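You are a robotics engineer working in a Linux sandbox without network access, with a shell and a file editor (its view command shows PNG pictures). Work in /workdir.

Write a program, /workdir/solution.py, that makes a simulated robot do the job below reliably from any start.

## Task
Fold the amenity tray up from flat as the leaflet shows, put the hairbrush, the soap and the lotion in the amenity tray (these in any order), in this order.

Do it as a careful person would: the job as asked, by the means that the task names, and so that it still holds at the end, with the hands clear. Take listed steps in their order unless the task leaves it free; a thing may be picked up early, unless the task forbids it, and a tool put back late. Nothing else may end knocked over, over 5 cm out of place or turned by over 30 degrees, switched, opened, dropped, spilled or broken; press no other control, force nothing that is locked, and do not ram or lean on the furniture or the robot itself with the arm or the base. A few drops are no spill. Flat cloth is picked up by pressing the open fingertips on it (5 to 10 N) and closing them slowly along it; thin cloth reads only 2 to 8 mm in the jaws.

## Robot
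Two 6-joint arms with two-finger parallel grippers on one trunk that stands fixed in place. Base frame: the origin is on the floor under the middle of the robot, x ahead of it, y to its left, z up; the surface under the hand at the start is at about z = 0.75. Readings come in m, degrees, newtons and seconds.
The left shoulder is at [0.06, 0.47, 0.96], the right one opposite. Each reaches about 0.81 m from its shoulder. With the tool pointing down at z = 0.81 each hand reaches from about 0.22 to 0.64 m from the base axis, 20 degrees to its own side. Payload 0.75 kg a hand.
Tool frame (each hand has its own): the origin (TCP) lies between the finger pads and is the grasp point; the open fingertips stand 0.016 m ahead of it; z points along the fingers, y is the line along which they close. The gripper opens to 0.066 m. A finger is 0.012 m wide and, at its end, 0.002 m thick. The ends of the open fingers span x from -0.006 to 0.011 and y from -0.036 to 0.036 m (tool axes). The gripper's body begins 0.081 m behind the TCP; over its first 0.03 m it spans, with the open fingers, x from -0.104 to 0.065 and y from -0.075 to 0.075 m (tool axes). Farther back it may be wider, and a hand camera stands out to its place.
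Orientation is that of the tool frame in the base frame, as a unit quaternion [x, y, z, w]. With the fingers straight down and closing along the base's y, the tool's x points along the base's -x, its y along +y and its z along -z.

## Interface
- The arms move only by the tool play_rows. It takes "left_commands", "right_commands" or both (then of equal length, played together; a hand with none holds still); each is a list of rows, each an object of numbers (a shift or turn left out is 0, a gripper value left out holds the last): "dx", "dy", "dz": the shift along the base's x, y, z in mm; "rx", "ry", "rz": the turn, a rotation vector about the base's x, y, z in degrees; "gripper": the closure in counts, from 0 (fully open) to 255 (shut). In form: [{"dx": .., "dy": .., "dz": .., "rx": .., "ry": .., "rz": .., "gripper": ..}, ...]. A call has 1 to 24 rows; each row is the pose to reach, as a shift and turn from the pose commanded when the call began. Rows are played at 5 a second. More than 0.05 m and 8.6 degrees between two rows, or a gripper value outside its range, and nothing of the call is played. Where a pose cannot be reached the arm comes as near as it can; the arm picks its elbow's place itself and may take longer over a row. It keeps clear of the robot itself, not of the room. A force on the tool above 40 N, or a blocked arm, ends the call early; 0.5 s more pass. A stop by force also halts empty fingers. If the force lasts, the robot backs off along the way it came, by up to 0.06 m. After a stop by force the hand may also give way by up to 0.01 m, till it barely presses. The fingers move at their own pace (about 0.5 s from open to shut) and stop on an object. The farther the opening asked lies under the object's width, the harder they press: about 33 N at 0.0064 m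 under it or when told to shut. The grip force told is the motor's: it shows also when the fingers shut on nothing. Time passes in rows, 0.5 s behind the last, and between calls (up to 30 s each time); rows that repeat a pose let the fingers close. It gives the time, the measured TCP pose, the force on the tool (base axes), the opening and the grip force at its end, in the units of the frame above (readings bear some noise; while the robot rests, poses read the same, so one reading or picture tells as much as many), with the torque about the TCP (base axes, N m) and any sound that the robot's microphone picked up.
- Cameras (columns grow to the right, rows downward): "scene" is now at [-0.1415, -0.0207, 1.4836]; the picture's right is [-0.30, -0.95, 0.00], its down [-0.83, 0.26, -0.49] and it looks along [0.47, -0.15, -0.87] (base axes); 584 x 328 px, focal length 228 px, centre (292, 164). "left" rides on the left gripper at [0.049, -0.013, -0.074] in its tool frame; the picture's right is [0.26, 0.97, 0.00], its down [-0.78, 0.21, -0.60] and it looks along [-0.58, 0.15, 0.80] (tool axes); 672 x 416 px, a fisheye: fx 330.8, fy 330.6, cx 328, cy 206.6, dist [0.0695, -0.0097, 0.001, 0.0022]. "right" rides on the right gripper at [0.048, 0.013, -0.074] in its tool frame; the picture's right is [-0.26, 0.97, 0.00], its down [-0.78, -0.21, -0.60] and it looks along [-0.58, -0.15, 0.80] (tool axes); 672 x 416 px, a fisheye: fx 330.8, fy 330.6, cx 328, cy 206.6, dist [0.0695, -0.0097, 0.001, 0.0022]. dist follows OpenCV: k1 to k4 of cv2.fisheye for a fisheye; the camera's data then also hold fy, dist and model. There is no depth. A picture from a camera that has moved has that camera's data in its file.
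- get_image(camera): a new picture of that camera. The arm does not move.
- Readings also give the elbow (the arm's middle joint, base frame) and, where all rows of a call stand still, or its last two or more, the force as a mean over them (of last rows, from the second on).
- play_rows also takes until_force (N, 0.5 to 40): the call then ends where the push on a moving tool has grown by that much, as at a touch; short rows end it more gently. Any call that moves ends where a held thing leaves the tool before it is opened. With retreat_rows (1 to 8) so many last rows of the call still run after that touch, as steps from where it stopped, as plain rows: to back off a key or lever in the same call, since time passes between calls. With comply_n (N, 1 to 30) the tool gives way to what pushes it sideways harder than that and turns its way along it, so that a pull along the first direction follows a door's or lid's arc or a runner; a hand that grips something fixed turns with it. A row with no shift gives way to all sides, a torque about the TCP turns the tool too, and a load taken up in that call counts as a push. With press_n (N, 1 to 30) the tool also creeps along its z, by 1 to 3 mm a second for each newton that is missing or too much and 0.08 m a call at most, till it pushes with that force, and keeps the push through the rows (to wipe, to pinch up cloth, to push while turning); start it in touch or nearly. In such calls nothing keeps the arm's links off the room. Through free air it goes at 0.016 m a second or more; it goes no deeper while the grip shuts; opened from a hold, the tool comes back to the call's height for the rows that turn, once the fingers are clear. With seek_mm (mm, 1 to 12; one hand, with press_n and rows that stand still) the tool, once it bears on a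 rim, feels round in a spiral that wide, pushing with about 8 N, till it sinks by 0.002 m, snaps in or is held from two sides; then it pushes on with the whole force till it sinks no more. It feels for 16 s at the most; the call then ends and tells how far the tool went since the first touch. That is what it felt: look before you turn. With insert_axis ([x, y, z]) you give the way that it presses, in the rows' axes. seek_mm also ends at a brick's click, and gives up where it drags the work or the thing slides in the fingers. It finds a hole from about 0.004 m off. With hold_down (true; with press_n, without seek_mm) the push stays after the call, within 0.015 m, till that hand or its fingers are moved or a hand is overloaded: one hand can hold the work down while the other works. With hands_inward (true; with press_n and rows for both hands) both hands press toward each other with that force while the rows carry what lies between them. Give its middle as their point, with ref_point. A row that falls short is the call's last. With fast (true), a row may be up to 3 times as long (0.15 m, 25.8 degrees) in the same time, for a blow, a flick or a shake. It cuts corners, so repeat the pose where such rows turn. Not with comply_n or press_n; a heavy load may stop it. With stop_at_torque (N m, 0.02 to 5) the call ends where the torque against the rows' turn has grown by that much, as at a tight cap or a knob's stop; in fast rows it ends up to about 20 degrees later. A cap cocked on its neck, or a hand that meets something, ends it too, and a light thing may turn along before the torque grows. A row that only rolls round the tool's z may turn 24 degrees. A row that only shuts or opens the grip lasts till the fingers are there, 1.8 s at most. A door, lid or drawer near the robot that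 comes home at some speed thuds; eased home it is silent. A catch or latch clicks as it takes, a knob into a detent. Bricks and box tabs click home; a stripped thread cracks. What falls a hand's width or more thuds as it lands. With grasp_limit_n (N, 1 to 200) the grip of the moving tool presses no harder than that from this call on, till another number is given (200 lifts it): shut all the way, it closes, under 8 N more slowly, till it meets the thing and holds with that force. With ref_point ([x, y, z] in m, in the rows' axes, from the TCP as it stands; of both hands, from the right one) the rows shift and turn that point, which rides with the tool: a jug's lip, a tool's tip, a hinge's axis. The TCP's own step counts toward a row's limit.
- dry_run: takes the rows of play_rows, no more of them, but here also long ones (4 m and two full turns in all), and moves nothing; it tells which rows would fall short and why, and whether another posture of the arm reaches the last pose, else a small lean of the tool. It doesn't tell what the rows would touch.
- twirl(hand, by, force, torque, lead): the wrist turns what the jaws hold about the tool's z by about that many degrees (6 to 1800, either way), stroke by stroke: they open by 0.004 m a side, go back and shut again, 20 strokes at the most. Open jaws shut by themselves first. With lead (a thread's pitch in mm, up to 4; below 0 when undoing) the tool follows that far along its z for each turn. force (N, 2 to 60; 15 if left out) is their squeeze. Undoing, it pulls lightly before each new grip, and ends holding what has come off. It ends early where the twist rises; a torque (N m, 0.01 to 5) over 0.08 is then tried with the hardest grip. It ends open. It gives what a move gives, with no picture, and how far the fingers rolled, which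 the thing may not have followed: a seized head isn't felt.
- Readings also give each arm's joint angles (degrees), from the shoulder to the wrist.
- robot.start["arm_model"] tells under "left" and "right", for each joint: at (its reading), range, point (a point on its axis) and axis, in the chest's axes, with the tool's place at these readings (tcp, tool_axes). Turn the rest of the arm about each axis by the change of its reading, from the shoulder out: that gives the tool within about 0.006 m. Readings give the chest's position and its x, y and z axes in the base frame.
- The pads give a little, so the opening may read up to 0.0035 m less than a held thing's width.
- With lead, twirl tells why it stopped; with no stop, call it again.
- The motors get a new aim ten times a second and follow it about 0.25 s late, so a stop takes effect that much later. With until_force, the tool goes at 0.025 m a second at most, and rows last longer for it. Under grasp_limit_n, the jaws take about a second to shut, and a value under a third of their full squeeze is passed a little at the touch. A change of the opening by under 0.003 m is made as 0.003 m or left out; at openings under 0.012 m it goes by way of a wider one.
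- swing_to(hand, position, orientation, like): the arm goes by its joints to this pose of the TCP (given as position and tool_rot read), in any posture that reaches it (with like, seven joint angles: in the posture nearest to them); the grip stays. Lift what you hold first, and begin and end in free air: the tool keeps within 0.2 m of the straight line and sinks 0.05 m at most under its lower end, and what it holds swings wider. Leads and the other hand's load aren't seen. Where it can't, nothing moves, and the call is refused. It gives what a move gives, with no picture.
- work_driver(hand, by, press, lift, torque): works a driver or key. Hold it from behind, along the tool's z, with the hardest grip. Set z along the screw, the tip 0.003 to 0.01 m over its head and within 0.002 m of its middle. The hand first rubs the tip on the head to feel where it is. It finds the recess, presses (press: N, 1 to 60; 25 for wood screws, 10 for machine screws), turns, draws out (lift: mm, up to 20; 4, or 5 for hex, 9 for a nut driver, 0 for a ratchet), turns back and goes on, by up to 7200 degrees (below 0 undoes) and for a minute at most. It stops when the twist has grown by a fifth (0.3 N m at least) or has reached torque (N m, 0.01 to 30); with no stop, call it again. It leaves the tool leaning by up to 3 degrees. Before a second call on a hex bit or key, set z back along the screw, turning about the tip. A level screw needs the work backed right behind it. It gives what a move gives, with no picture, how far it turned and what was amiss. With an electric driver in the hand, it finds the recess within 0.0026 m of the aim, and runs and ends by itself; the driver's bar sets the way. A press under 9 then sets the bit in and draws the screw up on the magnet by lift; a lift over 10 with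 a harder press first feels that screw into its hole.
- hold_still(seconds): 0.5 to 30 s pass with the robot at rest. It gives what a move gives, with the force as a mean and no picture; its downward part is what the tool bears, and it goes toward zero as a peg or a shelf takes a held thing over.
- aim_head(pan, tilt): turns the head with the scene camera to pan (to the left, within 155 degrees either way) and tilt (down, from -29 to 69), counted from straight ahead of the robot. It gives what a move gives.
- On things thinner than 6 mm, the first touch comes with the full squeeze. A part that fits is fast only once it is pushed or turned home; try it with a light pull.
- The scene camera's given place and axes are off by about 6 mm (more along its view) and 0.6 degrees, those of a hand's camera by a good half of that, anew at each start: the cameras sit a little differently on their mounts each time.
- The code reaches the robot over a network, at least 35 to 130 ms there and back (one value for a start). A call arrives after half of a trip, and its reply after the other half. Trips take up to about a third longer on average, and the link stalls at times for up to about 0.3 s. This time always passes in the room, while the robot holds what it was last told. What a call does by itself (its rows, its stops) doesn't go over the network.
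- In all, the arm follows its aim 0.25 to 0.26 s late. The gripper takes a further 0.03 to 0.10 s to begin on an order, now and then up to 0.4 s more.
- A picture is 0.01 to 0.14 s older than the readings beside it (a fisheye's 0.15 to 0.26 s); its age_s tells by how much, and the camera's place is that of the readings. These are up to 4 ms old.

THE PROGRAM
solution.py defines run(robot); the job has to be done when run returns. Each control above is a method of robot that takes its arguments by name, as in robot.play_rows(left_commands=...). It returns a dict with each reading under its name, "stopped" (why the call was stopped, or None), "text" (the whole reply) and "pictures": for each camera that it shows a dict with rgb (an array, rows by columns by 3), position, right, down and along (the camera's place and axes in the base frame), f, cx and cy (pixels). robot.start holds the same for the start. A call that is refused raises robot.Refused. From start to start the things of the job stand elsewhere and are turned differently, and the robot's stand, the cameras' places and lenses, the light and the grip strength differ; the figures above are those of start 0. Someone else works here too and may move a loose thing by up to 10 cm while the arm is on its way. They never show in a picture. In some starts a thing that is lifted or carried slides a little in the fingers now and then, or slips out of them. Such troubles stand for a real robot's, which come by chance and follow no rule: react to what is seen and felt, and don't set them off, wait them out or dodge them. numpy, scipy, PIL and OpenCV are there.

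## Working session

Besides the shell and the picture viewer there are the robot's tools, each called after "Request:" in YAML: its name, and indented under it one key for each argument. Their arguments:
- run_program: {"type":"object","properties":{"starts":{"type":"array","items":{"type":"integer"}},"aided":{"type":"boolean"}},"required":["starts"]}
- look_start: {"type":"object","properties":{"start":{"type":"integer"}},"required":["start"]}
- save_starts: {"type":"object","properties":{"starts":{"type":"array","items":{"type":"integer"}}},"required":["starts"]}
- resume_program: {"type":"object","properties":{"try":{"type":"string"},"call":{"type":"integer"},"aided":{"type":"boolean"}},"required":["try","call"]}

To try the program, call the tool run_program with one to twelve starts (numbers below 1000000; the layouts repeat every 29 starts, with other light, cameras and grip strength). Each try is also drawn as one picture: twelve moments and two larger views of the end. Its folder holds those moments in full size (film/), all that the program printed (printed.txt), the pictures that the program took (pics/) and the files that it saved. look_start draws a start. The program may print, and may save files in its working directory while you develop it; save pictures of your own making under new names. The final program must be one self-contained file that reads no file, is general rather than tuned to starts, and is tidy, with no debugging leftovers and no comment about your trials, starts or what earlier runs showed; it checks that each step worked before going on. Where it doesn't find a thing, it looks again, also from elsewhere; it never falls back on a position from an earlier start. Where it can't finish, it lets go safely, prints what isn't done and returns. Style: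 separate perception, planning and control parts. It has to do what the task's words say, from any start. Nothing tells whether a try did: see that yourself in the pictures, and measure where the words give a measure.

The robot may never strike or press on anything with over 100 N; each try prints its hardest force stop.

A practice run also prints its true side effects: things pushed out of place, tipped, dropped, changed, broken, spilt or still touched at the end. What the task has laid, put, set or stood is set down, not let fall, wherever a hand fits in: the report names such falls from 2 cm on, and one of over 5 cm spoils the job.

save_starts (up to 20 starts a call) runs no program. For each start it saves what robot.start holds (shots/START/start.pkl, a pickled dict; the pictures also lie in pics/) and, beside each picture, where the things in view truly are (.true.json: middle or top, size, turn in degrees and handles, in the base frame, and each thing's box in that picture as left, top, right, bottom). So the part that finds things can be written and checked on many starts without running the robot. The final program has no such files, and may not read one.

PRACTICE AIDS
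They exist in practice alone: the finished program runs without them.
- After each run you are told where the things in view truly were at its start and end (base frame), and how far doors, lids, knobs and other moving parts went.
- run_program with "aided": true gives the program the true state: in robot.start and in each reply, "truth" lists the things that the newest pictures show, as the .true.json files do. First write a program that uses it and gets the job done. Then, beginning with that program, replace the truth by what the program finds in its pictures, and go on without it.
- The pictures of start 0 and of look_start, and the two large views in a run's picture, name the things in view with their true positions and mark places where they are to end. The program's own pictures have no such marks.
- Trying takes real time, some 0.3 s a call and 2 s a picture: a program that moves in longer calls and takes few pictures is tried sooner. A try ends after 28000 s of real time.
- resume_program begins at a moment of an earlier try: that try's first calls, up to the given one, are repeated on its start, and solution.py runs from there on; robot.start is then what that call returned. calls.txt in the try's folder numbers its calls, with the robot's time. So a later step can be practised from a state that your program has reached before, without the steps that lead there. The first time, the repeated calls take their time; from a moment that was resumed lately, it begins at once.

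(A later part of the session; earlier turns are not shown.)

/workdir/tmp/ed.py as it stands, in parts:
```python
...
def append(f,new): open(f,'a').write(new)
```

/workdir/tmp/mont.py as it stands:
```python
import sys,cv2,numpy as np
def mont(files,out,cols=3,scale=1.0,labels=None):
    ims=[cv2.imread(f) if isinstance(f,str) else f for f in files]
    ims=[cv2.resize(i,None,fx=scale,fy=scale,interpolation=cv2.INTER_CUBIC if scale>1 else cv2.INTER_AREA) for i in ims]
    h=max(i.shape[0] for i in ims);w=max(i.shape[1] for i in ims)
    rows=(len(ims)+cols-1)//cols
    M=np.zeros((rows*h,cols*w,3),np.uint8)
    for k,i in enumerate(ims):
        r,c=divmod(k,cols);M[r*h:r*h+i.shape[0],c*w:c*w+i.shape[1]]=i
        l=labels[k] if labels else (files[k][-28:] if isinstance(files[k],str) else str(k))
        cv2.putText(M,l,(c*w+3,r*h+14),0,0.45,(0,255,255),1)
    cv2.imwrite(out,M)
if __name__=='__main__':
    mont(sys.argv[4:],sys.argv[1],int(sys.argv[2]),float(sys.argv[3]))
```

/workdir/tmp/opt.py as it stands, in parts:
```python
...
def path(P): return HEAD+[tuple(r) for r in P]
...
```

```bash
cd /workdir; cat dev/p4_planning.py | head -c 29000
```

```text
# ======================================================================================
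# Planning
# ======================================================================================

class Setback(Exception):
    """A step did not go as planned, or cannot be planned."""


class Slip(Setback):
    """What the fingers held has left them."""

    def __init__(self, row):
        super().__init__("what the fingers held has left them")
        self.row = row


@dataclass
class Waypoint:
    """A pose of the fingertips, with the opening and the force that they are to exert there.

    aside is how far along the tool's y from their middle that force acts.
    """
    pose: Pose
    opening: float = None
    push: np.ndarray = field(default_factory=lambda: np.zeros(3))
    aside: float = 0.0

    def raised(self, by):
        return Waypoint(self.pose.shifted(Z * by), self.opening)

    def withdrawn(self, by):
        return Waypoint(self.pose.shifted(-self.pose.R[:, 2] * by), self.opening)


def placed(frame, waypoints):
    return [replace(w, pose=frame @ w.pose, push=frame.R @ w.push) for w in waypoints]


def tool_at(point, z, x):
    """The pose that has the middle between the fingertips at a point."""
    R = axes_from(z, x)
    return Pose(R, point - R[:, 0] * TIP_MIDDLE)


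def leaning(toward, angle):
    """Where the fingers point when the hand leans toward a side."""
    return -Z * cosd(angle) - toward * sind(angle)


def heading(angle):
    return vec(cosd(angle), sind(angle), 0)


def reachable(chain, waypoints, margin=8.0):
    """Whether an arm can pass through the waypoints without unwinding its wrist."""
    if not all(chain.reaches(w.pose, margin) for w in waypoints):
        return False
    return np.abs(np.diff([chain.solve(w.pose) for w in waypoints], axis=0)).max(initial=0) < 150


def clearance(waypoints, points, fingers=True):
    return min(hand_gap(w.pose, w.opening, points, fingers) for w in waypoints)


def first(options, failure):
    for option in options:
        return option
    raise Setback(failure)


class Scene:
    """What is known of the table and the things on it."""

    def __init__(self, bench, tray, items):
        self.bench, self.tray, self.items = bench, tray, {item.name: item for item in items}

    def surroundings(self, without=()):
        """Points on everything but the tray."""
        return np.vstack([self.bench.fixed, *(item.skin() for name, item in self.items.items() if name not in without)])

    def everything(self, without=()):
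        return np.vstack([self.surroundings(without), self.tray.skin()])

    def packed(self):
        return [name for name, item in self.items.items() if holds(self.tray, item)]

    def shift_tray(self, pose):
        """Moves the tray with what lies in it."""
        for name in self.packed():
            self.items[name] = self.items[name].at(pose @ self.tray.pose.inverse() @ self.items[name].pose)
        self.tray = self.tray.at(pose)

    def room_gauge(self):
        """Gives a function that tells how much room the tray would have on the table at some poses."""
        points = self.surroundings(self.packed())
        tree = cKDTree(points[points[:, 2] < TABLE + 30, :2])
        outline = self.tray.at(Pose()).skin()[::2]
        return lambda *poses: min(tree.query(pose(outline)[:, :2], distance_upper_bound=40)[0].min(initial=40)
                                  for pose in poses)


def holds(tray, item):
    """Whether an item lies within the walls of the folded tray and low in it."""
    local = tray.pose.inverse()(np.vstack(item.solids()))
    return np.all(np.abs(local[:, :2]) < INSIDE + 5) and local[:, 2].min() < 20


# ---- Free flight and looking ----------------------------------------------------------

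def rest_pose(chain):
    return Pose(axes_from(-Z, -X), (270, chain.shoulder.p[1], TABLE + 260))


def plan_flight(chain, start, goal, opening, obstacles):
    """Waypoints through free air: straight if that is clear, else higher or nearer to the shoulder."""
    def room(poses):
        return min(min(hand_gap(pose, opening, obstacles), hand_skin(pose, opening)[:, 2].min() - TABLE) for pose in poses)

    def withdrawn(pose, up, back):
        return pose.shifted(Z * up + back * unit((chain.shoulder.p - pose.p) * (1, 1, 0)))

    needed = min(12.0, room([start, goal]) - 1)
    routes = [[]] + [[withdrawn(start, up, back), withdrawn(goal, up, back)]
                     for back in (0, 50, 110) for up in (30, 70, 120)] + [[withdrawn(start, 90, 50), rest_pose(chain)]]
    best = None
    for route in routes:
        stops = [start, *route, goal]
        poses = [pose for a, b in zip(stops, stops[1:]) for pose in chain.way(a, b)]
        if all(chain.reaches(pose) for pose in poses):
            gap = room(poses)
            if gap >= needed:
                return [Waypoint(pose, opening) for pose in poses]
            best = max(best or (gap, poses), (gap, poses), key=lambda pair: pair[0])
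    if best is None or best[0] < min(3.0, needed - 3):
        raise Setback("there is no clear way for the hand")
    return [Waypoint(pose, opening) for pose in best[1]]


def plan_retreat(chain, start):
    """Waypoints back along the fingers and up, to above the tray's rim."""
    rise = max(0.0, TABLE + 110 - start.p[2])
    back = start.shifted(-start.R[:, 2] * min(rise, 12) + Z * min(rise, 4))
    for inward in (0, 20, 50, 90):
        up = back.shifted(Z * rise + inward * unit((chain.shoulder.p - start.p) * (1, 1, 0)))
        if chain.reaches(up):
            return [Waypoint(back), Waypoint(up)]
    return [Waypoint(back)]


def viewpoint(chain, mount, target, distance, roll, obstacles, side=0.0, lean=5.0):
    """A pose from which a hand's camera sees the target ahead of its open fingers; None if there is none.

    The hand leans toward its shoulder as far as it has to, and by side to the left of that.
    """
    inward = unit((chain.shoulder.p - target) * (1, 1, 0))
    sight = unit(vec(-0.56, -0.1 * np.sign(mount.p[1]), 0.82))
    for farther, angle in itertools.product((0, 50, 110), np.arange(lean, 62, 6)):
        z = turn(inward * side) @ leaning(inward, angle)
        R = axes_from(z, turn(Z * roll) @ inward)
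        pose = Pose(R, target - R @ (sight * (distance + farther) + mount.p))
        steep = -(R @ sight)[2] > 0.55
        if (steep and pose.p[2] > TABLE + 85 and chain.reaches(pose, 14)
                and hand_gap(pose, FULL_OPENING, obstacles) > 22):
            return pose
    return None


def viewpoints(chain, mount, target, distance, obstacles, wishes):
    """Those of the wished views (roll, side, lean) that can be had."""
    poses = (viewpoint(chain, mount, target, distance, roll, obstacles, side, lean) for roll, side, lean in wishes)
    return (pose for pose in poses if pose is not None)


CALIBRATION_VIEWS = [(0, 0, -20), (-55, 15, 5), (-110, 0, 20), (0, 25, 5), (55, -15, 5), (110, 0, 20), (0, -25, 5),
                     (-140, 10, 30), (140, -10, 30), (-30, -10, 0), (30, 10, 0), (-80, -15, 10), (80, 15, 10)]
CLOSE_VIEWS = [(-40, 0, -13), (40, 0, -13), (0, 0, 8), (0, 20, -13), (0, -20, -13), (-90, 0, 0), (90, 0, 0),
               (-140, 0, 20), (140, 0, 20)]


# ---- Raising a panel from the table with one hand --------------------------------------

HOOKED = 30.0  # From this angle on, a panel's edge stays on the finger without being gripped.
CLOSING = 36.0  # From this angle between a panel and the jaws on, closing them folds it.


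@dataclass
class Jaw:
    """The fingers set across a crease: one is anchored behind it, the other works the panel beyond it.

    The frame, given in the tray's, lies under the crease with y toward the panel. The hand tilts about the anchored fingertip;
    it may also lean along the crease, on the fingertips' corners.
    """
    frame: Pose
    flip: int
    width: float
    lean: float = 0.0

    def at(self, anchor, tilt, span, opening=None, press=0.0, lift=0.0, grip=0.0):
        """The arm takes over as much of the grip's force as would make the anchored finger slip."""
        push = self.frame.R @ vec(0, -max(0.0, grip - press / 2), -press)
        middle = vec(0, -anchor, CARD + lift) + vec(0, cosd(tilt), sind(tilt)) * span / 2
        corner = Pose.about(X * (TIP_MIDDLE - TIP_HALF_WIDTH * np.sign(self.lean)), Y * self.lean)
        return Waypoint(self.frame @ tool_at(middle, leaning(-Y, tilt), self.flip * X) @ corner,
                        span if opening is None else max(0.0, opening), push, self.flip * span / 2)

    def anchor(self, angle):
        """How far behind the crease the one finger can stand while the other clears the panel's edge."""
        return min(46.0, FULL_OPENING - 3.2 - self.width * cosd(angle) - CARD / 2 * sind(angle))

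    def span(self, anchor, tilt, angle):
        """The opening at which the working finger touches the panel."""
        face = (np.linspace(0, self.width, 200)[:, None] * vec(cosd(angle), sind(angle))
                + CARD / 2 * vec(sind(angle), -cosd(angle) - 1) + (anchor, 0))
        depth = face @ vec(-sind(tilt), cosd(tilt))
        return (face @ vec(cosd(tilt), sind(tilt)) - 0.1 * depth)[depth >= min(0, depth.max())].max()

    def profile(self, anchor, angle, tilt, most, goal):
        """Pairs of the panel's angle and the hand's tilt: the edge is levered up till the jaws can close on it."""
        pairs = [(angle, tilt)]
        depth = self.width * sind(angle - tilt) - anchor * sind(tilt)
        while angle - tilt < CLOSING + 4 and tilt < most:
            tilt = min(tilt + 2.5, most)
            angle = tilt + np.degrees(np.arcsin((depth + anchor * sind(tilt)) / self.width))
            pairs.append((angle, tilt))
        if pairs[0][0] > HOOKED and angle - tilt >= CLOSING:
            most = max(tilt, min(most, 42))
            top = goal if anchor > 32 else min(134, most + 84 + max(0, anchor - 18))
            pairs += [(a, min(most, tilt + 0.7 * max(0, a - max(angle, tilt + 55))))
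                      for a in np.linspace(angle, top, int((top - angle) / 3.5) + 2)[1:]]
        return pairs

    def stroke(self, anchor, profile, grip):
        """Waypoints along a profile; with a grip, the fingers keep to the edge with that force while they lever it."""
        angles, tilts = np.transpose(profile)
        spans = vec(*(self.span(anchor, tilt, angle) - 0.5 for angle, tilt in profile))
        squeezes = 14 if grip else np.interp(angles, (110, 145), (3.5, 9))
        presses = np.interp(angles, (20, 60, 115, 145), (27, 22, 18, 24))
        return [self.at(anchor, *values, grip=grip)
                for values in zip(tilts, spans, np.minimum.accumulate(spans - squeezes), presses)]

    def release(self, anchor, profile):
        """Waypoints that let the panel spring back while the card is still held down."""
        back = [(angle, tilt) for angle, tilt in profile[::-2] if angle - tilt > CLOSING + 10] or profile[-1:]
        spans = [min(FULL_OPENING, self.span(anchor, tilt, angle) + 2) for angle, tilt in back]
        return [*(self.at(anchor, tilt, span, press=10) for (_, tilt), span in zip(back, spans)), *self.peel(anchor, back[-1][1])]

    def peel(self, anchor, tilt, press=14.0, rock=0.0):
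        """Waypoints that bring the hand upright while it presses, as card clings to a fingertip that has pressed it at a slant.

        Rocking the fingertip onto a corner meanwhile frees it even where it has slid into the crease.
        """
        rocked = replace(self, lean=self.lean + rock)
        return [self.at(anchor, tilt, FULL_OPENING, press=press),
                *(rocked.at(anchor, share * tilt, FULL_OPENING, press=press) for share in (0.75, 0.3)),
                self.at(anchor, 0, FULL_OPENING)]

    def ways_off(self, anchor, profile, chain, tray, surroundings):
        """The release after a stroke, then ways to lay down card that has come along on the finger and to peel it off."""
        yield self.release(anchor, profile)
        tilt = profile[-1][1]
        for press, rock in ((14, 15), (14, -15), (24, 0), (22, 10), (22, -10), (28, 0)):
            way = [self.at(anchor, tilt, FULL_OPENING, lift=30), *self.peel(anchor, tilt, press, rock)]
            keys = placed(tray.pose, way)
            if reachable(chain, keys, 2.0) and clearance(keys, surroundings) > 6:
                yield way

    def stance(self, pose, opening):
        """The anchor and the tilt that a pose in the tray's frame amounts to."""
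        local = self.frame.inverse() @ pose
        tilt = bearing(*-self.flip * local.R[1:, 1])
        return opening / 2 * cosd(tilt) - local(X * TIP_MIDDLE)[1], tilt


HOVER = 75.0


FLAP_JAW = Jaw(Pose.level(TOP_HINGE, 0, 0, -90), -1, FLAP_WIDTH)


def wall_jaw(chain, tray, side, surroundings, margin=8.0):
    """How the hand can be set on a long wall so that it can make all its strokes; None if it cannot."""
    for wanted, lean in ((margin + 14, 0), (margin + 14, 10), (margin, 0), (margin, 10), (margin, 17)):
        options = []
        for station, flip, sign in itertools.product((0, 30, -30, 60, -60), SIDES, SIDES if lean else [0]):
            jaw = Jaw(Pose.level(station, side * WALL_HINGE, 0, 90 - 90 * side), flip, WALL_WIDTH, sign * lean)
            keys = placed(tray.pose, [jaw.at(15, -3, 66, lift=HOVER), *(jaw.at(15, tilt, 62) for tilt in (-3, 20, 28, 34, 40, 46)),
                                      *(jaw.at(46, tilt, 66 - tilt) for tilt in (42, 34, 27, 20, 0))])
            if reachable(chain, keys, wanted) and clearance(keys, surroundings) > 12 + margin / 2:
                options.append((abs(station) + abs(chain.solve(keys[0].pose)[5]) / 10, jaw))
        if options:
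            return min(options, key=lambda option: option[0])[1]
    return None


def wall_profile(jaw, tray, side, anchor, tilt, goal):
    """The farthest stroke that keeps the hand's body off the other long wall."""
    other = tray.skin(without=[name for name in PANELS if name != ("wall", -side)])
    angle = max(0.0, tray.folds["wall", side])
    needed = np.interp(tray.folds["wall", -side], (40, 60), (4.5, 8.5))
    for most in (46, 42, 40, 38, 36, 34, 32, 29) if angle > 6 else (27,):
        profile = jaw.profile(anchor, angle, tilt, most, goal)
        if clearance(jaw.stroke(anchor, profile, 0), other, fingers=False) > needed:
            break
    return profile


def plan_drag(chain, scene, least):
    """The hand's place on the blank and the shortest shift, of some least length, after which the long walls can be raised."""
    tray, room, surroundings = scene.tray, scene.room_gauge(), scene.surroundings()
    grid = box_corners(np.arange(-160, 161, 20), np.arange(-160, 261, 20), [0])
    shifts = sorted((shift for shift in grid if np.linalg.norm(shift) >= least), key=np.linalg.norm)
    inward = unit((chain.shoulder.p - tray.pose.p) * (1, 1, 0))

    def options():
        for (margin, gap), shift in itertools.product(((22, 32), (22, 20), (14, 12)), shifts):
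            goal = tray.at(tray.pose.shifted(shift))
            if not scene.bench.carries(goal.pose) or room(goal.pose) < gap:
                continue
            if room(*(tray.pose.shifted(shift * k / 4) for k in range(1, 4))) < min(gap, room(tray.pose) - 1):
                continue
            if all(wall_jaw(chain, goal, side, surroundings, margin) for side in SIDES):
                for lean in (0, 12, 24, 36):
                    press = Waypoint(tool_at(tray.pose.p + Z * CARD, leaning(inward, lean), inward), 60.0)
                    keys = [press.raised(HOVER), press, Waypoint(press.pose.shifted(shift), 60.0)]
                    if reachable(chain, keys, 20) and clearance(keys, surroundings) > 12:
                        yield press, shift

    return first(options(), "the blank cannot be brought within reach")


# ---- Closing the end at the tray's +x; all waypoints are in the tray's frame -------------

def ear_grip(side, angle, opening=0.0):
    up, inward = vec(0, side * cosd(89), sind(89)), vec(0, -side * sind(89), cosd(89))
    along = X * cosd(angle) + inward * sind(angle)
    point = vec(EAR_HINGE, side * WALL_HINGE, CARD / 2) + 22 * up + 31 * along
    return Waypoint(tool_at(point, side * along * sind(10) - up * cosd(10), -side * along), opening)


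def ear_swing(side, start, end):
    return [ear_grip(side, angle) for angle in np.linspace(start, end, int(abs(end - start) / 5.5) + 2)[1:]]


def astride(x, z, lean, span, squeeze=0.0, push=(0, 0), outer=False):
    """Both fingers in the tray's middle plane; x and z are those of the inner fingertip, or of the outer one."""
    middle = vec(x, 0, z) + vec(cosd(lean), 0, -sind(lean)) * (-span if outer else span) / 2
    return Waypoint(tool_at(middle, leaning(X, lean), Y), max(0.0, span - squeeze), vec(push[0], 0, push[1]))


BENDING_FORCES = (4.7, 8.0, 11.0)


def raising_pass(force=BENDING_FORCES[0]):
    """The outer finger slides under the end's flap, stands it up and breaks the crease at its top with some force."""
    def finger(x, z, lean, push=(0, 0)):
        return astride(x, z, lean, 50, push=push, outer=True)

    approach = [finger(215, 75, 55), finger(215, 10, 55)]
    slide = [finger(212, 2.5, 55), finger(190, 2.5, 55)]
    lift = [finger(OUTER_HINGE + r * cosd(a), 1.5 + r * sind(a), lean, (-sind(a), cosd(a)))
            for a, r, lean in ((12, 88, 55), (28, 78, 52), (45, 71, 48), (65, 68, 42), (88, 68, 36))]
    bend = [finger(OUTER_HINGE - 19.3 * sind(a), 49.5 + 19.3 * cosd(a), 32, (-push * cosd(a), -push * sind(a)))
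            for a, push in zip((15, 35, 55, 75, 95), np.interp(range(5), (2, 4), (force, BENDING_FORCES[0])))]
    leave = [finger(86, 64, 32), finger(105, 72, 35), finger(135, 66, 40), finger(160, 55, 40),
             finger(200, 70, 40), finger(200, 110, 40)]
    return approach, slide, lift, bend, leave


def rolling_pass():
    """The fingers stand astride the end wall; the inner one rolls the flap over and pinches it home.

    The hand leans more and more while it pinches, which draws the flap up and its tabs off the floor.
    """
    approach = [astride(150, 115, 30, 46), astride(150, 84, 30, 46)]
    roll = [astride(122, 78, 30, 46), astride(84, 72, 30, 48, 0, (-1.3, 0)), astride(57, 57, 28, 49, 0, (-1.3, -1.3)),
            astride(55, 38, 20, 48, 0, (0, -2)), astride(60, 23, 10, 41, 1, (0, -2)), astride(68, 13, 1, 32, 1.5, (0, -0.7))]
    pinch = [astride(100, 12, lean, span, squeeze, outer=True)
             for lean, span, squeeze in ((-4, 27, 2), (-3, 25, 5), (1, 22, 8), (5, 18, 10), (8, 14, 14))]
    return approach, roll, pinch


def seating_grip(lean=0.0, opening=0.0, press=0.0):
    return Waypoint(tool_at(vec(94.5, 0, 12), leaning(X, lean), Y), opening, -press * Z)


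def ridge_press(height=RIM_HEIGHT, press=0.0):
    return Waypoint(tool_at(vec(93, 0, height), -Z, -X), 56.0, -press * Z)


def end_routines():
    """Key waypoints of each unbroken stretch of work on an end."""
    jaw = FLAP_JAW
    return [[jaw.at(10, -2, 66, lift=HOVER), jaw.at(10, -2, 66), jaw.at(10, 31, 62)],
            *([ear_grip(side, -45, 66).raised(HOVER), *(ear_grip(side, a) for a in (-45, 0, 45, 95, 125, 150))] for side in SIDES),
            sum(raising_pass(), [])[::2], sum(rolling_pass(), []) + [seating_grip(-12), seating_grip().raised(HOVER)],
            [ridge_press(), ridge_press().raised(50)]]


END_ROUTINES = end_routines()
WATCH = ear_grip(1, 0, FULL_OPENING).raised(HOVER)


def holding_poses(tray):
    """Where the shut fingers of the other hand can press the floor down meanwhile, the best first."""
    worker = np.vstack([hand_skin(w.pose, w.opening) for routine in END_ROUTINES for w in routine])
    worker, card = worker[worker[:, 0] < 60], tray.at(Pose()).skin(without=["floor"])
    found = []
    for x, y, lean, toward, roll in itertools.product((-16, -26, -36, -46, -58, -70), (0, -20, 20), range(15, 51, 5),
                                                      (180, 160, 140, 120, 200), range(0, 360, 45)):
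        pose = tool_at(vec(x, y, CARD), leaning(heading(toward), lean), heading(toward + roll))
        if pose(BODY_SKIN)[:, 2].min() > 12:
            gap = min(hand_gap(pose, 0, card) - 1, 6)
            if gap > 0 and (gap := min(gap, hand_gap(pose, 0, worker) - 5)) > 0:
                found.append((lean + 2 * max(0, -40 - x) + abs(y) / 4 - 5 * gap, Waypoint(pose, 0.0, Z * min(-15, x * 0.3))))
    return [hold for _, hold in sorted(found, key=lambda pair: pair[0])]


def plan_hold(chain, frame, holds, surroundings, margin):
    """The waypoint that holds the tray down and one above it to come from; None if there is none."""
    for hold in holds:
        if chain.spare_reach(frame @ hold.pose) > margin + 2:
            hold, = placed(frame, [hold])
            above = hold.withdrawn(40).raised(50)
            if reachable(chain, [hold, hold.raised(10), above], margin) and clearance([hold, above], surroundings) > 6 + margin / 2:
                return hold, above
    return None


def workable(worker, holder, frame, holds, surroundings, margin):
    routines = [placed(frame, routine) for routine in END_ROUTINES]
    return (all(reachable(worker, routine, margin) for routine in routines)
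            and plan_hold(holder, frame, holds, surroundings, margin) is not None
            and all(clearance(routine, surroundings) > 4 + margin / 2 for routine in routines))


def work_poses(worker, holder, scene, holds):
    """Poses of the tray at which its +x end can be closed, the best first."""
    room, surroundings = scene.room_gauge(), scene.surroundings()
    grid = box_corners(np.arange(345, 540, 10), np.arange(45, 345, 10), np.arange(50, 111, 7.5))
    frames = (Pose.level(x, y, TABLE, yaw) for x, y, yaw in
              sorted(grid, key=lambda pose: np.linalg.norm((pose - (400, 130, 85)) * (1, 0.7, 1.5))))
    frames = [frame for frame in frames if scene.bench.carries(frame, 60, 7) and room(frame) > 10]
    for margin in (18, 11, 6):
        for frame in frames:
            if room(frame) > margin and workable(worker, holder, frame, holds, surroundings, margin):
                yield frame


# ---- Carrying the tray by a long wall ----------------------------------------------------

def carrying_grips():
    return [Waypoint(tool_at(vec(station, side * WALL_HINGE, 26), leaning(X, lean), flip * X), 34.0)
            for station, lean in ((0, 0), (40, 0), (-40, 0), (35, 22), (-35, -22))
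            for side, flip in itertools.product(SIDES, SIDES)]


def plan_carry(chain, scene, goals):
    """A grip in the tray's frame and the tray's poses on a clear way to one of the goals."""
    start, room, surroundings = scene.tray.pose, scene.room_gauge(), scene.surroundings()
    needed = min(12.0, room(start) - 2)
    spots = box_corners(np.arange(380, 521, 35), np.arange(100, 381, 40), [TABLE])

    def way(goal, spot, swing):
        def slide(a, b, yaw):
            return [Pose.level(*p, yaw) for p in np.linspace(a, b, int(np.linalg.norm(b - a) / 20) + 2)[1:]]

        turning = [Pose.level(*spot, start.yaw + a) for a in np.linspace(0, swing, int(abs(swing) / 5) + 2)[1:]]
        return [start, *slide(start.p, spot, start.yaw), *turning, *slide(spot, goal.p, goal.yaw)]

    def options():
        for goal in goals:
            swing = wrap(goal.yaw - start.yaw)
            swings = [swing, swing - 360 * np.sign(swing)] if abs(swing) > 110 else [swing]
            detours = sorted([goal.p, start.p, *spots], key=lambda p: np.linalg.norm(p - start.p) + np.linalg.norm(p - goal.p))
            ways = [way(goal, spot, swing) for spot, swing in itertools.product(detours[:24], swings)]
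            ample = min(24.0, room(goal) - 2)
            for poses in sorted(ways, key=lambda poses: room(*poses[3::2], goal) < ample):
                if room(*poses[::2]) < needed:
                    continue
                for grip in carrying_grips():
                    keys = [Waypoint(pose @ grip.pose, grip.opening) for pose in [*poses[::4], goal]]
                    keys = [keys[0].raised(HOVER), *keys, keys[-1].raised(HOVER)]
                    if reachable(chain, keys) and clearance(keys, surroundings) > 10:
                        yield grip, poses

    return first(options(), "there is no clear way for the tray")


# ---- Packing -----------------------------------------------------------------------------

SLOTS = {"hairbrush": vec(-8, 31), "soap": vec(38, -24), "lotion": vec(-40, -19)}
FLOOR_GRID = box_corners(np.arange(-70, 71, 10), np.arange(-40, 41, 5), [0])[:, :2]
CRUISE = 96.0
TIGHT_MARGIN = 4.0


@dataclass
class Move:
    """How an item is taken and, in the tray's frame, where it comes in over the rim, where it is put and how it then lies."""
    item: Item
    take: Waypoint
    entry: Waypoint
    put: Waypoint
    stowed: Item


def grasps(chain, item, obstacles, margin):
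    """Poses of the hand in the item's footing, each with a waypoint at which the arm can take the item like that.

    The hand tilts toward a finger only where it has no room otherwise.
    """
    frame, (_, width, _) = item.footing()
    obstacles = obstacles[obstacles[:, 2] > frame.p[2] + 5]
    for tilts in ([0], [8, -8], [15, -15]):
        found = []
        for tilt, lean, flip in itertools.product(tilts, (0, 12, 24, 35), SIDES):
            height = 42 if item.upright else 8 + width / 2 * sind(abs(tilt))
            grasp = Pose.about(Z * height, X * tilt) @ tool_at(Z * height, leaning(X, lean), flip * X)
            takes = [Waypoint(frame @ Pose.level(0, 0, 0, yaw) @ grasp, min(FULL_OPENING, width + spare))
                     for spare in (24, 13) for yaw in range(0, 360, 30 if item.upright else 180)]
            for take in sorted(takes, key=lambda take: abs(chain.solve(take.pose)[5]) - 20 * take.opening):
                keys = [take.raised(lift) for lift in (CRUISE, 40, 0)]
                if reachable(chain, keys, 2 * margin) and clearance(keys, obstacles) > margin:
                    found.append((grasp, take))
                    break
        if found or item.upright or margin > TIGHT_MARGIN:
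            break
    return found


def moves_to(slot, item, takes, tray, others, margin):
    """The moves that put an item at a slot of the tray, clear of its walls and of the other items in it.

    Beside a wall the hand tilts away from it, so that the item comes down on an edge and settles when it is let go.
    """
    frame, (_, width, _) = item.footing()
    beside = np.vstack([np.zeros((0, 3)), *(other.skin() for other in others)])
    obstacles, taken, moves = np.vstack([tray.skin(), beside]), cKDTree(beside[:, :2]), []
    for yaw in range(0, 360, 30 if item.upright else 90):
        footing = Pose.level(*slot, CARD, yaw)
        stowed = item.at(footing @ frame.inverse() @ item.pose)
        outline = stowed.skin()[:, :2]
        (to_end, to_wall), to_others = (INSIDE - np.abs(outline)).min(axis=0), taken.query(outline)[0].min() - 1
        if to_wall < 2.4 or min(to_end, to_others) < margin:
            continue
        inward = -Y * np.sign(slot[1]) * np.clip(8 - to_wall, 0, to_others)
        tilts = [0] if item.upright else [tilt for tilt in (0, 9, -9, 18, -18) if width * sind(abs(tilt)) < 9]
        for (grasp, take), tilt in itertools.product(takes, tilts):
            put = Waypoint(footing @ Pose.about(-Y * np.sign(tilt) * width / 2, X * tilt) @ grasp, width + 6)
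            entry = Waypoint(put.pose.shifted(inward), put.opening)
            gap = clearance([put, entry.raised(25), put.withdrawn(22)], obstacles) - CARD / 2
            if gap > margin - 1:
                merit = 2 * min(gap, 8) - abs(tilt) / 4 - 20 * (1 + put.pose.R[2, 2])
                moves.append((merit, Move(item, take, entry, put, stowed)))
    return [move for _, move in sorted(moves, key=lambda pair: -pair[0])]


class PackingPlan:
    """The ways in which the items that are still outside can go into the tray, in the four mirror images of one layout."""

    def __init__(self, chain, scene, order, margin):
        self.chain, self.scene, self.margin = chain, scene, margin
        self.surroundings = scene.surroundings(list(scene.items))
        takes = {name: grasps(chain, scene.items[name], scene.everything(order[:count + 1]), margin)
                 for count, name in enumerate(order)}
        layouts = [self.layout(takes, mirror) for mirror in itertools.product(SIDES, SIDES)] if all(takes.values()) else []
        self.layouts = sorted(filter(all, layouts), key=self.displacement)

    @staticmethod
    def displacement(stages):
        """How far the items of a layout lie from their own slots, in steps that ignore small differences."""
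        return sum(np.linalg.norm(np.abs(move.stowed.pose.p[:2]) - np.abs(SLOTS[move.item.name])) // 5 for move, *_ in stages)

    def layout(self, takes, mirror):
        """For each item in turn, the moves to the free slot that is nearest to its own."""
        frame, tray, stages = self.scene.tray.pose.inverse(), self
```

```bash
cd /workdir; cat dev/p4_planning.py | tail -c +29001 | head -c 300; echo ...; cat dev/p9_run.py; cat dev/aid.py; cat dev/e1.py
```

```text
.scene.tray.at(Pose()), []
        others = [item.at(frame @ item.pose) for name, item in self.scene.items.items() if name not in takes]
        for name, its_takes in takes.items():
            own = SLOTS[name] * mirror
            slots = [own, *sorted(FLOOR_GRID, key=lambda slot: np.linalg.norm(...


# ======================================================================================
# The job
# ======================================================================================

class Job:
    """Takes the steps in their order, and takes a step again, after a fresh look, where it goes amiss."""

    def __init__(self, robot):
        self.rig = Rig(robot)
        self.lookout = Lookout(self.rig)
        self.folder, self.packer = Folder(self.rig, self.lookout), Packer(self.rig, self.lookout)

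    def persist(self, step, tries, look_again=lambda: None):
        for attempt in range(tries):
            try:
                if attempt:
                    self.withdraw()
                    look_again()
                return step()
            except Setback:
                if attempt == tries - 1:
                    raise

    def withdraw(self):
        """Lets go and takes both hands out of the work."""
        for arm, _ in itertools.product(self.rig.arms, range(3)):
            if arm.pose.p[2] < TABLE + 100:
                with contextlib.suppress(Setback):
                    self.rig.back_off(arm)

    def measure(self):
        self.persist(self.lookout.calibrate, 4)
        self.persist(self.lookout.find_lotion, 3)

    def raise_walls(self):
        self.persist(self.folder.raise_walls, 5, lambda: self.lookout.sight_tray(ANY_FOLDS))

    def close_end(self):
        self.folder.begin_end()
        self.persist(self.folder.close_end, 6, self.folder.review_end)

    def pack(self):
        for _ in range(16):
            outside = self.persist(self.packer.take_stock, 3)
            if not outside:
                return
            try:
                self.packer.advance()
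            except Setback:
                self.withdraw()
        raise Setback("still outside: " + ", ".join(outside))

    def finish(self):
        """Takes both hands clear of the work."""
        self.withdraw()
        for arm in self.rig.arms if self.lookout.scene else ():
            with contextlib.suppress(Setback):
                self.persist(functools.partial(self.lookout.rest, arm), 2)


def run(robot):
    job = Job(robot)
    steps = [("find the tray and the toiletries", job.measure), ("fold the long walls up", job.raise_walls),
             ("close one end", job.close_end), ("close the other end", job.close_end),
             ("put the toiletries in the tray", job.pack)]
    try:
        while steps:
            steps[0][1]()
            del steps[0]
    except Exception as trouble:
        print(f"Not done: {'; '.join(name for name, _ in steps)} ({trouble}).")
    job.finish()
# ---------------- dev helpers ----------------
import re, pickle, base64, zlib, traceback, time
np.set_printoptions(precision=1, suppress=True, linewidth=200)
GAUGE=[Pose()];LOG=[];VIEWS=[];TRUTH={}
def say(*a): LOG.append(' '.join(f'{x:.1f}' if isinstance(x,float) else str(x) for x in a))
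TN={('wall',1):'back wall',('wall',-1):'front wall'}
for _e,_n in((1,'right'),(-1,'left')):
    TN.update({('ear',_e,1):_n+' back ear',('ear',_e,-1):_n+' front ear',('outer',_e):_n+' outer wall',('top',_e):_n+' wall top',('inner',_e):_n+' inner wall'})
def true_tray(T,like=None):
    if 'amenity tray' not in T: return None
    t=T['amenity tray'];tray=Tray(Pose.level(t['centre'][0]*1000,t['centre'][1]*1000,750,t['yaw']))
    tray=tray.with_folds({k:T['amenity tray '+n]['now'] if 'amenity tray '+n in T else np.nan for k,n in TN.items()})
    A=[0j];B=[complex(*t['centre'][:2])*1000];P=Tray(Pose(),{k:np.nan_to_num(v) for k,v in tray.folds.items()}).panel_poses()
    for k,n in TN.items():
        par=PANELS[k].parent;ok=True
        while par!='floor': ok&=np.isfinite(tray.folds[par]);par=PANELS[par].parent
        if 'amenity tray '+n in T and ok:
            A.append(complex(*P[k](PANELS[k].hinge+(Y*83.7*k[2] if k[0]=='ear' else 0))[:2]));B.append(complex(*T['amenity tray '+n]['pivot'][:2])*1000)
    A=np.array(A);B=np.array(B);a=np.angle(((B-B.mean())*np.conj(A-A.mean())).sum()+3000*np.exp(1j*np.radians(t['yaw'])));c=B.mean()-A.mean()*np.exp(1j*a)
    tray.pose=Pose.level(c.real,c.imag,750,np.degrees(a))
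    if like is not None and abs(wrap(like.yaw-tray.pose.yaw))>90:
        tray=Tray(tray.pose@Pose.level(0,0,0,180),{k:tray.folds[(k[0],*[-v for v in k[1:]])] for k in CREASES})
    if like is not None: tray.pose=GAUGE[0]@tray.pose
    tray.tilt=t.get('tilt');tray.z=t['centre'][2]*1000
    return tray
def show(t):
    if t is None: return 'none'
    f=lambda *k:'%.0f'%t.folds[k]
    return f"[{t.pose.p[0]:.1f} {t.pose.p[1]:.1f} {t.pose.yaw:.1f}{' tilt %s'%t.tilt if getattr(t,'tilt',0) else ''}] W {f('wall',1)},{f('wall',-1)} "+' '.join(f"{'+' if e>0 else '-'}(e {f('ear',e,1)},{f('ear',e,-1)} o {f('outer',e)},{f('top',e)},{f('inner',e)})" for e in SIDES)
class Spy:
    def __init__(s,robot,n=0): s.r=robot;s.start=robot.start;s.Refused=robot.Refused;s.n=n;s.note(robot.start)
    def note(s,r):
        if r.get('truth') is not None: TRUTH.clear();TRUTH.update({t['name']:t for t in r['truth']})
    def __getattr__(s,k):
        if k.startswith('__'): raise AttributeError(k)
        def f(**kw):
            r=getattr(s.r,k)(**kw);s.n+=1;s.note(r)
            extra=[l for l in r['text'].split('\n') if not l.startswith(('clock','left_','right_','chest','head','left joints','right joints','taken','every row','stops so far'))]
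            if extra or r.get('stopped'): say(f'  #{s.n}',' | '.join(extra)[:200],'>>',(r.get('stopped') or '')[:80])
            return r
        return f
def snap(rig,cam,tag=''):
    if cam=='scene': p=rig.robot.get_image(camera='scene')['pictures']['scene'];v=View(p,reported_camera(p))
    else: v=rig.look(getattr(rig,cam))
    cv2.imwrite(f'v{rig.robot.n:04d}_{tag}.png',v.rgb[...,::-1]);return v
def status(rig,tray,tag,arm=None):
    t=true_tray(TRUTH,tray.pose);s=''
    if arm:
        inv=(t or tray).pose.inverse();s=f' tip {inv(arm.pose((3.2,0,0)))} err {inv.R@(arm.pose.p-arm.aim.pose.p)} F {inv.R@arm.force} w {arm.opening:.1f}'
    say(f'#{rig.robot.n}',tag,show(t)+s);return t
def plain(o):
    if isinstance(o,dict): return {k:plain(v) for k,v in o.items()}
    if isinstance(o,(list,tuple)): return type(o)(plain(v) for v in o)
    if type(o).__name__ in globals() and hasattr(o,'__dict__'): return {'__c':type(o).__name__,**{k:plain(v) for k,v in vars(o).items() if k not in('robot','smooth','teal','rig','overview')}}
    return o
def fancy(o):
    if isinstance(o,dict):
        d={k:fancy(v) for k,v in o.items()}
        if '__c' in d:
            x=object.__new__(globals()[d.pop('__c')]);x.__dict__.update(d)
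            if isinstance(x,Rig): x.arms=[x.left,x.right]
            if isinstance(x,Rig): x.__dict__.setdefault('heard_click',False)
            if isinstance(x,Arm): x.__dict__.setdefault('adrift',False);x.__dict__.setdefault('table_colours',[]);x.__dict__.setdefault('accepted',(x.commanded,x.aim))
            return x
        return d
    if isinstance(o,(list,tuple)): return type(o)(fancy(v) for v in o)
    return o
def checkpoint(rig,**kw):
    rig.reply={k:v for k,v in rig.reply.items() if k!='pictures'}
    pickle.dump(plain(dict(rig=rig,n=rig.robot.n,G=GAUGE[0],**kw)),open(f'cp{rig.robot.n}.pkl','wb'))
def restore(robot):
    d=fancy(pickle.loads(zlib.decompress(base64.b64decode(STATE))));robot.n=d['n'];d['rig'].robot=robot;d['lk'].rig=d['rig'];d['lk'].__dict__.setdefault('doubts',{});GAUGE[0]=d.get('G',GAUGE[0]);return d
def run(robot):
    t0=time.time();spy=Spy(robot);SPY[:]=[spy]
    try: experiment(spy)
    except Exception: say(traceback.format_exc()[-1100:])
    say('calls',spy.n,'real',time.time()-t0)
    open('log.txt','w').write('\n'.join(LOG)+'\n')
    if VIEWS: pickle.dump(VIEWS,open('views.pkl','wb'))
SPY=[]
def gauge(tray):
    GAUGE[0]=Pose();t=true_tray(TRUTH,tray.pose)
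    if t: GAUGE[0]=tray.pose@t.pose.inverse();say('gauge',t.pose.step_to(tray.pose)[[0,1,5]])
def diff(tray):
    t=true_tray(TRUTH,tray.pose)
    return 'no truth' if t is None else f'err {(t.pose.inverse()@tray.pose).p[:2]} {wrap(tray.pose.yaw-t.pose.yaw):.1f} T {short(show(t))}'
def folds(t): return short(show(t).split(']')[1])
def short(s): return re.sub(r' ?[+-]\(e (-?[01]|nan),(-?[01]|nan) o (-?[01]|nan),(-?[01]|nan),(-?[01]|nan)\)','',s)
def wrapm(cls,name,after=None,before=None):
    f=getattr(cls,name) if not isinstance(cls,dict) else cls[name]
    def g(*a,**k):
        if before: before(*a,**k)
        try: r=f(*a,**k)
        except Setback as e: say(f'#{SPY[0].n} !!',name,e);raise
        if after: after(r,*a,**k)
        return r
    if isinstance(cls,dict): cls[name]=g
    else: setattr(cls,name,g)
def keep(v,rig,arm=None):
    v.n=SPY[0].n;VIEWS.append(dict(n=v.n,jpg=None,cam=arm.name if arm else 'scene',view={k:plain(x) for k,x in vars(v).items() if k not in('smooth','teal','rgb','hidden')},hidden=zlib.compress(v.hidden.tobytes()),png=cv2.imencode('.png',v.rgb[...,::-1])[1].tobytes(),truth=dict(TRUTH),G=plain(GAUGE[0]),tool=plain(arm.pose) if arm else None,opening=arm.opening if arm else None))
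wrapm(Rig,'look',keep);wrapm(Rig,'look_with_head',keep)
FITS=[]
def _m(r,views,guess,play,ranges=None,**k):
    FITS.append(r[1]);VIEWS.append(dict(fit=[getattr(v,"n",0) for v in views],guess=plain(guess),play=play,ranges=ranges,result=plain(r[0]),wrong=r[1]))
wrapm(globals(),'measure',_m)
def fits(): s=' '.join('%.3f'%w for w in FITS[-3:]);FITS.clear();return s
wrapm(Lookout,'sight_tray',lambda r,lk,*a,**k:say(f'#{SPY[0].n} sight',fits(),diff(lk.scene.tray),'|',folds(lk.scene.tray)))
def true_item(name):
    t=TRUTH.get(name);return t and (GAUGE[0]@Pose.level(*(np.array(t['centre'])*1000),t['yaw']),t.get('tilt',0))
def idiff(it,tray=None):
    t=true_item(it.name)
    if not t: return 'no truth'
    loc=f' in tray {tray.pose.inverse()(t[0].p)} {(t[0].yaw-tray.pose.yaw+90)%180-90:.0f}' if tray and holds(tray,it) else f' at {t[0].p}'
    return f'err {it.pose.p-t[0].p} {0 if it.round else (it.footing()[0].yaw-t[0].yaw+90)%180-90:.1f}'+loc+(f' tilt {t[1]}' if t[1] else '')
wrapm(Lookout,'sight_item',lambda r,lk,g:say(f'#{SPY[0].n} item',g.name,fits(),idiff(lk.scene.items[g.name],lk.scene.tray)))
wrapm(Lookout,'confirm_item',lambda r,lk,arm,old:say(f'#{SPY[0].n} confirm',old.name,idiff(old)))
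wrapm(Lookout,'doubt',None,lambda lk,t,m:m and say(f'#{SPY[0].n} doubt',t.name,fits(),diff(t)[:40] if isinstance(t,Tray) else idiff(t)))
def inhand(s,name):
    t=true_item(name);return f'w {s.arm.opening:.1f} G {s.rig.reply["right_grasp_force"]:.0f} F {s.arm.force} e {s.arm.pose.p-s.arm.aim.pose.p}'+(f' rel {s.arm.pose.inverse()(t[0].p)} tilt {t[1]}' if t else '')
def _pp(r,packer,carrier,scene):
    m,c=r
    if m: say('plan',m.item.name,'slot',m.stowed.pose.p[:2],'take z',m.take.pose.R[:,2]*10,'put z',m.put.pose.R[:,2]*10,'spare %.0f'%packer.spare_reach(scene.tray.pose@m.put.pose))
    else: say('plan carry to',c[1][-1].p[:2],c[1][-1].yaw)
wrapm(globals(),'plan_packing',_pp)
def packtrace():
    wrapm(Packer,'pick_up',lambda r,s,it,t:say(f'#{SPY[0].n} picked',inhand(s,it.name)))
    wrapm(Packer,'transfer',lambda r,s,it,*a:(NAME.__setitem__(0,it.name),say(f'#{SPY[0].n} carried',inhand(s,it.name))))
    wrapm(Packer,'release',lambda r,s,p:say(f'#{SPY[0].n} put',NAME[0],inhand(s,NAME[0]).split(' rel')[0]))
    for n in 'advance take_stock'.split(): wrapm(Packer,n)
NAME=['']
wrapm(Lookout,'confirm_tray',lambda r,*a,**k:VERBOSE[0] and say(f'#{SPY[0].n} confirm',fits(),diff(a[0].scene.tray).split(' T ')[0]))
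def _c(r,lk):
    gauge(lk.scene.tray);say('head err',lk.rig.head_error,'front',lk.scene.bench.front)
    for a in lk.rig.arms: say(a.name,a.chain.zero-a.nominal.zero,a.nominal_mount.step_to(a.mount))
wrapm(Lookout,'calibrate',_c)
wrapm(globals(),'place_camera',lambda r,*a:r is None and say('no fit',SPY[0].n,fits()))
def armstate(rig,arm,tray):
    inv=tray.pose.inverse();i=lambda v:'%.0f,%.0f,%.0f'%tuple(v)
    return f'tip {i(inv(arm.pose((3.2,0,0))))} e {i(inv.R@(arm.pose.p-arm.aim.pose.p))} F {i(inv.R@arm.force)} w {arm.opening:.1f}/{arm.aim.opening:.0f} G {rig.reply[arm.name+"_grasp_force"]:.0f}'
VERBOSE=[0];PART=[lambda t:'W %.0f,%.0f'%(t.folds['wall',1],t.folds['wall',-1])]
def detail(s):
    t=true_tray(TRUTH,s.tray.pose);say(f'  #{SPY[0].n}',armstate(s.rig,s.worker,s.tray),*([PART[0](t),'slid %.0f,%.0f'%tuple((s.tray.pose.inverse()@t.pose).p[:2]),t.tilt or ''] if t else []))
_follow=Folder.follow
def follow(s,ws,**k):
    if not VERBOSE[0] or len(ws)<=VERBOSE[0]: _follow(s,ws,**k);return VERBOSE[0] and s.worker.aim.push.any() and detail(s)
    for i in range(0,len(ws),VERBOSE[0]): _follow(s,ws[i:i+VERBOSE[0]],**k);detail(s)
Folder.follow=follow
wrapm(Folder,'stroke',lambda r,s,jaw,angle,*a,**k:say(f'#{SPY[0].n} stroke at',jaw.frame.p[:2],jaw.lean,'from',float(angle),'to',float(r)))
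CP=[None]
def autocp(rig,**kw):
    wrapm(Lookout,'sight_tray',lambda r,*a,**k:checkpoint(rig,**kw))
def trace(job):
    PART[0]=lambda t:folds(t).split(' -(')[0]
    packtrace();wrapm(Handler,'carry',lambda r,s,*a:say(f'#{SPY[0].n} carried tray'))
    for n in 'drag hold_down fold_ear raise_flap roll_flap seat_flap press_ridge'.split():
        wrapm(Folder,n,lambda r,s,*a,n=n,**k:(say(n,[x for x in a if isinstance(x,(int,str))]),detail(s),LOG.append(LOG.pop(-2)+LOG.pop())))
    for n in 'raise_walls close_end'.split(): wrapm(Folder,n)
    wrapm(Rig,'back_off',lambda r,s,a:say('backed off',a.name))
    wrapm(Folder,'hold_down',lambda r,s,h:say('  holder',(s.tray.pose.inverse()@s.holder.aim.pose).p,'lean %.0f'%np.degrees(np.arccos(-s.holder.aim.pose.R[2,2])),'F',s.holder.force))
    autocp(job.rig,lk=job.lookout)
def resumed(robot):
    d=restore(robot);job=Job.__new__(Job);job.rig,job.lookout=d['rig'],d['lk'];job.folder=Folder(job.rig,job.lookout);job.packer=Packer(job.rig,job.lookout);return job
wrapm(globals(),'card_overlap',lambda r,*a:say(f'  #{SPY[0].n} overlap %.2f'%r,TRUTH.get('amenity tray',{}).get('tilt','')))
wrapm(Folder,'break_top_crease',lambda r,s:say(f'  #{SPY[0].n} bent',armstate(s.rig,s.worker,s.tray)))
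def experiment(robot):
    job=Job(robot);trace(job);lk=job.lookout;rig=job.rig
    try:
        job.measure();checkpoint(rig,lk=lk);job.raise_walls();say('WALLS');job.close_end();say('END1');job.close_end();say('FOLDED');job.pack();say('PACKED')
    except Setback as e: say('NOT DONE',e)
    finally:
        job.finish();rig.look_with_head();say('FINAL',show(true_tray(TRUTH)))
```

```bash
cd /workdir; head -5 runs/102_start268/calls.txt; ls runs/102_start268/pics | wc -l;  ls runs/102_start268/pics | head; cat pics.sh; cat last.sh; ls runs/102_start268/film
```

```text
1 0.8 s swing_to
2 4.2 s play_rows
3 5.0 s swing_to
4 7.5 s play_rows
5 8.9 s aim_head
362
000_left.json
000_left.png
000_right.json
000_right.png
000_scene.json
000_scene.png
008_scene.json
008_scene.png
012_left.json
012_left.png
#!/bin/bash
# pics.sh [cols scale glob dir]
d=${4:-$(ls -d /workdir/runs/* | tail -1)}; python3 /workdir/tmp/mont.py /workdir/tmp/m.png ${1:-3} ${2:-0.7} $(eval ls $d/${3:-v*.png})
#!/bin/bash
d=$(ls -d /workdir/runs/* | tail -1); echo $d; cut -c1-${1:-200} $d/log.txt | grep -v "^ *\(File\|~\|\^\|try: r\)"
00_0s.png
01_48s.png
02_99s.png
03_155s.png
04_260s.png
05_404s.png
06_704s.png
07_872s.png
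08_1040s.png
09_1267s.png
10_1440s.png
11_1715s.png
```

```bash
cd /workdir; awk '$2>=780 && $2<=1010 {printf "%s:%s:%s  ", $1,$2,substr($4,1,4); if(NF>4){for(i=5;i<=NF;i++)printf "%s ",$i}}' runs/102_start268/calls.txt | fold -w 200; echo; ls runs/102_start268/pics/*.png | xargs -n1 basename | awk -F_ '$1>=380 && $1<=500' | tr '\n' ' '; echo; echo; awk '$2>=190 && $2<=340 {printf "%s:%s:%s  ", $1,$2,substr($4,1,4); if(NF>4){for(i=5;i<=NF;i++)printf "%s ",$i}}' runs/102_start269/calls.txt | fold -w 200; echo;  ls runs/102_start269/pics/*.png | xargs -n1 basename | awk -F_ '$1>=100' | tr '\n' ' '
```

```text
373:780.3:play  374:782.1:play  375:783.3:play  376:784.6:play  377:785.6:play  378:788.6:play  379:789.7:play  380:791.3:play  381:796.7:play  382:802.1:play  383:805.0:play  384:809.0:play  385:810.
0:play  386:813.0:play  387:814.3:play  388:819.8:play  389:821.3:play  390:822.4:hold  391:822.4:get_  392:826.7:play  393:827.8:hold  394:827.9:get_  395:830.2:play  396:831.3:hold  397:831.4:get_  
398:839.1:play  399:840.1:hold  400:840.2:get_  401:842.0:play  402:843.6:play  403:849.0:play  404:852.7:play  405:853.9:play  406:855.3:play  407:860.7:play  408:862.7:play  409:863.7:hold  410:863.
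8:get_  411:868.0:play  412:869.1:hold  413:869.2:get_  414:871.6:play  415:872.6:hold  416:872.7:get_  417:876.8:play  418:877.9:hold  419:878.0:get_  420:879.6:play  421:882.6:play  422:883.8:play  
423:885.1:play  424:888.9:play  425:890.2:play  426:893.2:play  427:893.9:play  428:895.0:hold  429:895.1:get_  430:896.5:play  431:897.5:hold  432:897.6:get_  433:902.2:play  434:903.3:hold  435:903.
4:get_  436:907.6:play  437:908.6:hold  438:908.9:get_  439:914.3:play  440:919.7:play  441:924.3:play  442:925.4:hold  443:925.4:get_  444:927.5:play  445:929.2:play  446:931.0:play  447:932.1:hold  
448:932.1:get_  449:933.1:play  450:934.1:play  451:935.2:play  452:936.6:play  453:937.8:play  454:941.0:play  455:946.4:play  456:951.4:play  457:956.8:play  458:959.8:play  459:960.8:hold  460:960.
9:get_  461:965.2:play  462:966.2:hold  463:966.3:get_  464:968.7:play  465:969.8:hold  466:969.8:get_  467:983.1:play  468:984.2:hold  469:984.2:get_  470:987.9:play  471:988.9:hold  472:989.0:get_  
473:991.5:play  474:992.5:hold  475:992.6:get_  476:995.6:play  477:996.7:hold  478:996.7:get_  479:1009.8:play  
383_left.png 388_left.png 401_left.png 439_left.png 443_left.png 446_left.png 449_left.png 459_left.png 462_left.png 466_left.png 469_left.png 479_left.png 482_left.png 485_left.png 488_left.png 494_left.png 499_left.png 

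89:194.8:play  90:195.9:hold  91:196.0:get_  92:197.6:play  93:200.6:play  94:201.8:play  95:203.2:play  96:206.4:play  97:207.2:play  98:210.4:play  99:211.3:play  100:212.4:hold  101:212.5:get_  102
:213.9:play  103:215.1:hold  104:215.2:get_  105:217.1:play  106:218.2:hold  107:218.3:get_  108:222.6:play  109:223.7:hold  110:223.8:get_  111:226.3:play  112:227.4:hold  113:227.6:get_  114:235.1:p
lay  115:236.2:hold  116:236.4:get_  117:238.2:play  118:241.2:play  119:242.6:play  120:243.9:play  121:247.8:play  122:248.6:play  123:251.6:play  124:252.5:play  125:253.6:hold  126:253.8:get_  127
:255.2:play  128:256.3:hold  129:256.4:get_  130:258.1:play  131:259.1:hold  132:259.3:get_  133:263.6:play  134:264.7:hold  135:264.8:get_  136:267.3:play  137:268.4:hold  138:268.5:get_  139:274.3:p
lay  140:275.4:hold  141:275.4:get_  142:277.1:play  143:280.2:play  144:281.4:play  145:282.7:play  146:288.4:play  147:289.4:play  148:290.3:play  149:291.3:play  150:292.5:play  151:295.1:play  152
:296.0:swin  153:299.6:play  154:300.8:hold  155:300.9:get_  156:305.1:play  157:306.3:hold  158:306.4:get_  159:309.1:play  160:310.1:hold  161:310.3:get_  162:323.7:play  163:324.8:hold  164:324.9:g
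et_  165:327.8:play  166:328.9:hold  167:329.0:get_  168:331.3:play  169:332.4:hold  170:332.6:get_  171:335.8:play  172:336.9:hold  173:337.0:get_  
107_left.png 110_left.png 114_left.png 125_left.png 128_left.png 132_left.png 135_left.png 138_left.png 142_left.png 153_left.png 156_left.png 159_left.png 163_left.png 166_left.png 169_left.png 185_left.png 188_left.png 191_left.png 195_scene.png 198_left.png 201_left.png 204_left.png 208_left.png 211_left.png 214_left.png 218_left.png 221_left.png 224_left.png 228_left.png 231_left.png 234_left.png 238_left.png 241_left.png 244_left.png 
```

```bash
cd /workdir; cat runs/102_start268/pics/439_left.json | head -c 600; echo; cat > tmp/pic_of.py <<'E'
import sys,glob,os
def table(d):
    calls=[l.split() for l in open(d+'/calls.txt')]
    gets=[(int(c[0]),float(c[1])) for c in calls if c[3].startswith('get_')]
    pics=sorted((p for p in glob.glob(d+'/pics/*.png') if not os.path.basename(p).startswith('000')),key=lambda p:int(os.path.basename(p).split('_')[0]))
    assert len(gets)==len(pics),(len(gets),len(pics))
    return [(n,t,p) for (n,t),p in zip(gets,pics)]
if __name__=='__main__':
    d=sys.argv[1];lo,hi=int(sys.argv[2]),int(sys.argv[3])
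    sel=[x for x in table(d) if lo<=x[0]<=hi]
    print([(n,t) for n,t,p in sel])
    import cv2,numpy as np
    cols=int(sys.argv[4]) if len(sys.argv)>4 else 3;sc=float(sys.argv[5]) if len(sys.argv)>5 else .6
    ims=[]
    for n,t,p in sel:
        im=cv2.imread(p);im=cv2.resize(im,(int(672*sc),int(416*sc)),interpolation=cv2.INTER_AREA);im=np.clip(im*1.3,0,255).astype('uint8');cv2.putText(im,f'#{n} {t:.0f}s',(5,18),0,.6,(0,255,255),2);ims.append(im)
    while len(ims)%cols: ims.append(ims[0]*0)
    cv2.imwrite('/workdir/tmp/m.png',np.vstack([np.hstack(ims[i:i+cols]) for i in range(0,len(ims),cols)]))
E
python3 tmp/pic_of.py runs/102_start268 390 470 4 0.5
```

```text
{"position": [0.4009, 0.256, 0.9714], "right": [0.8985, 0.4097, -0.1573], "down": [0.4332, -0.7712, 0.4665], "along": [0.0698, -0.4873, -0.8704], "f": 330.8, "cx": 328.0, "cy": 206.6, "fy": 330.6, "dist": [0.0695, -0.0097, 0.001, 0.0022], "model": "fisheye", "age_s": 0.194}
[(391, 822.4), (394, 827.9), (397, 831.4), (400, 840.2), (410, 863.8), (413, 869.2), (416, 872.7), (419, 878.0), (429, 895.1), (432, 897.6), (435, 903.4), (438, 908.9), (443, 925.4), (448, 932.1), (460, 960.9), (463, 966.3), (466, 969.8), (469, 984.2)]
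```

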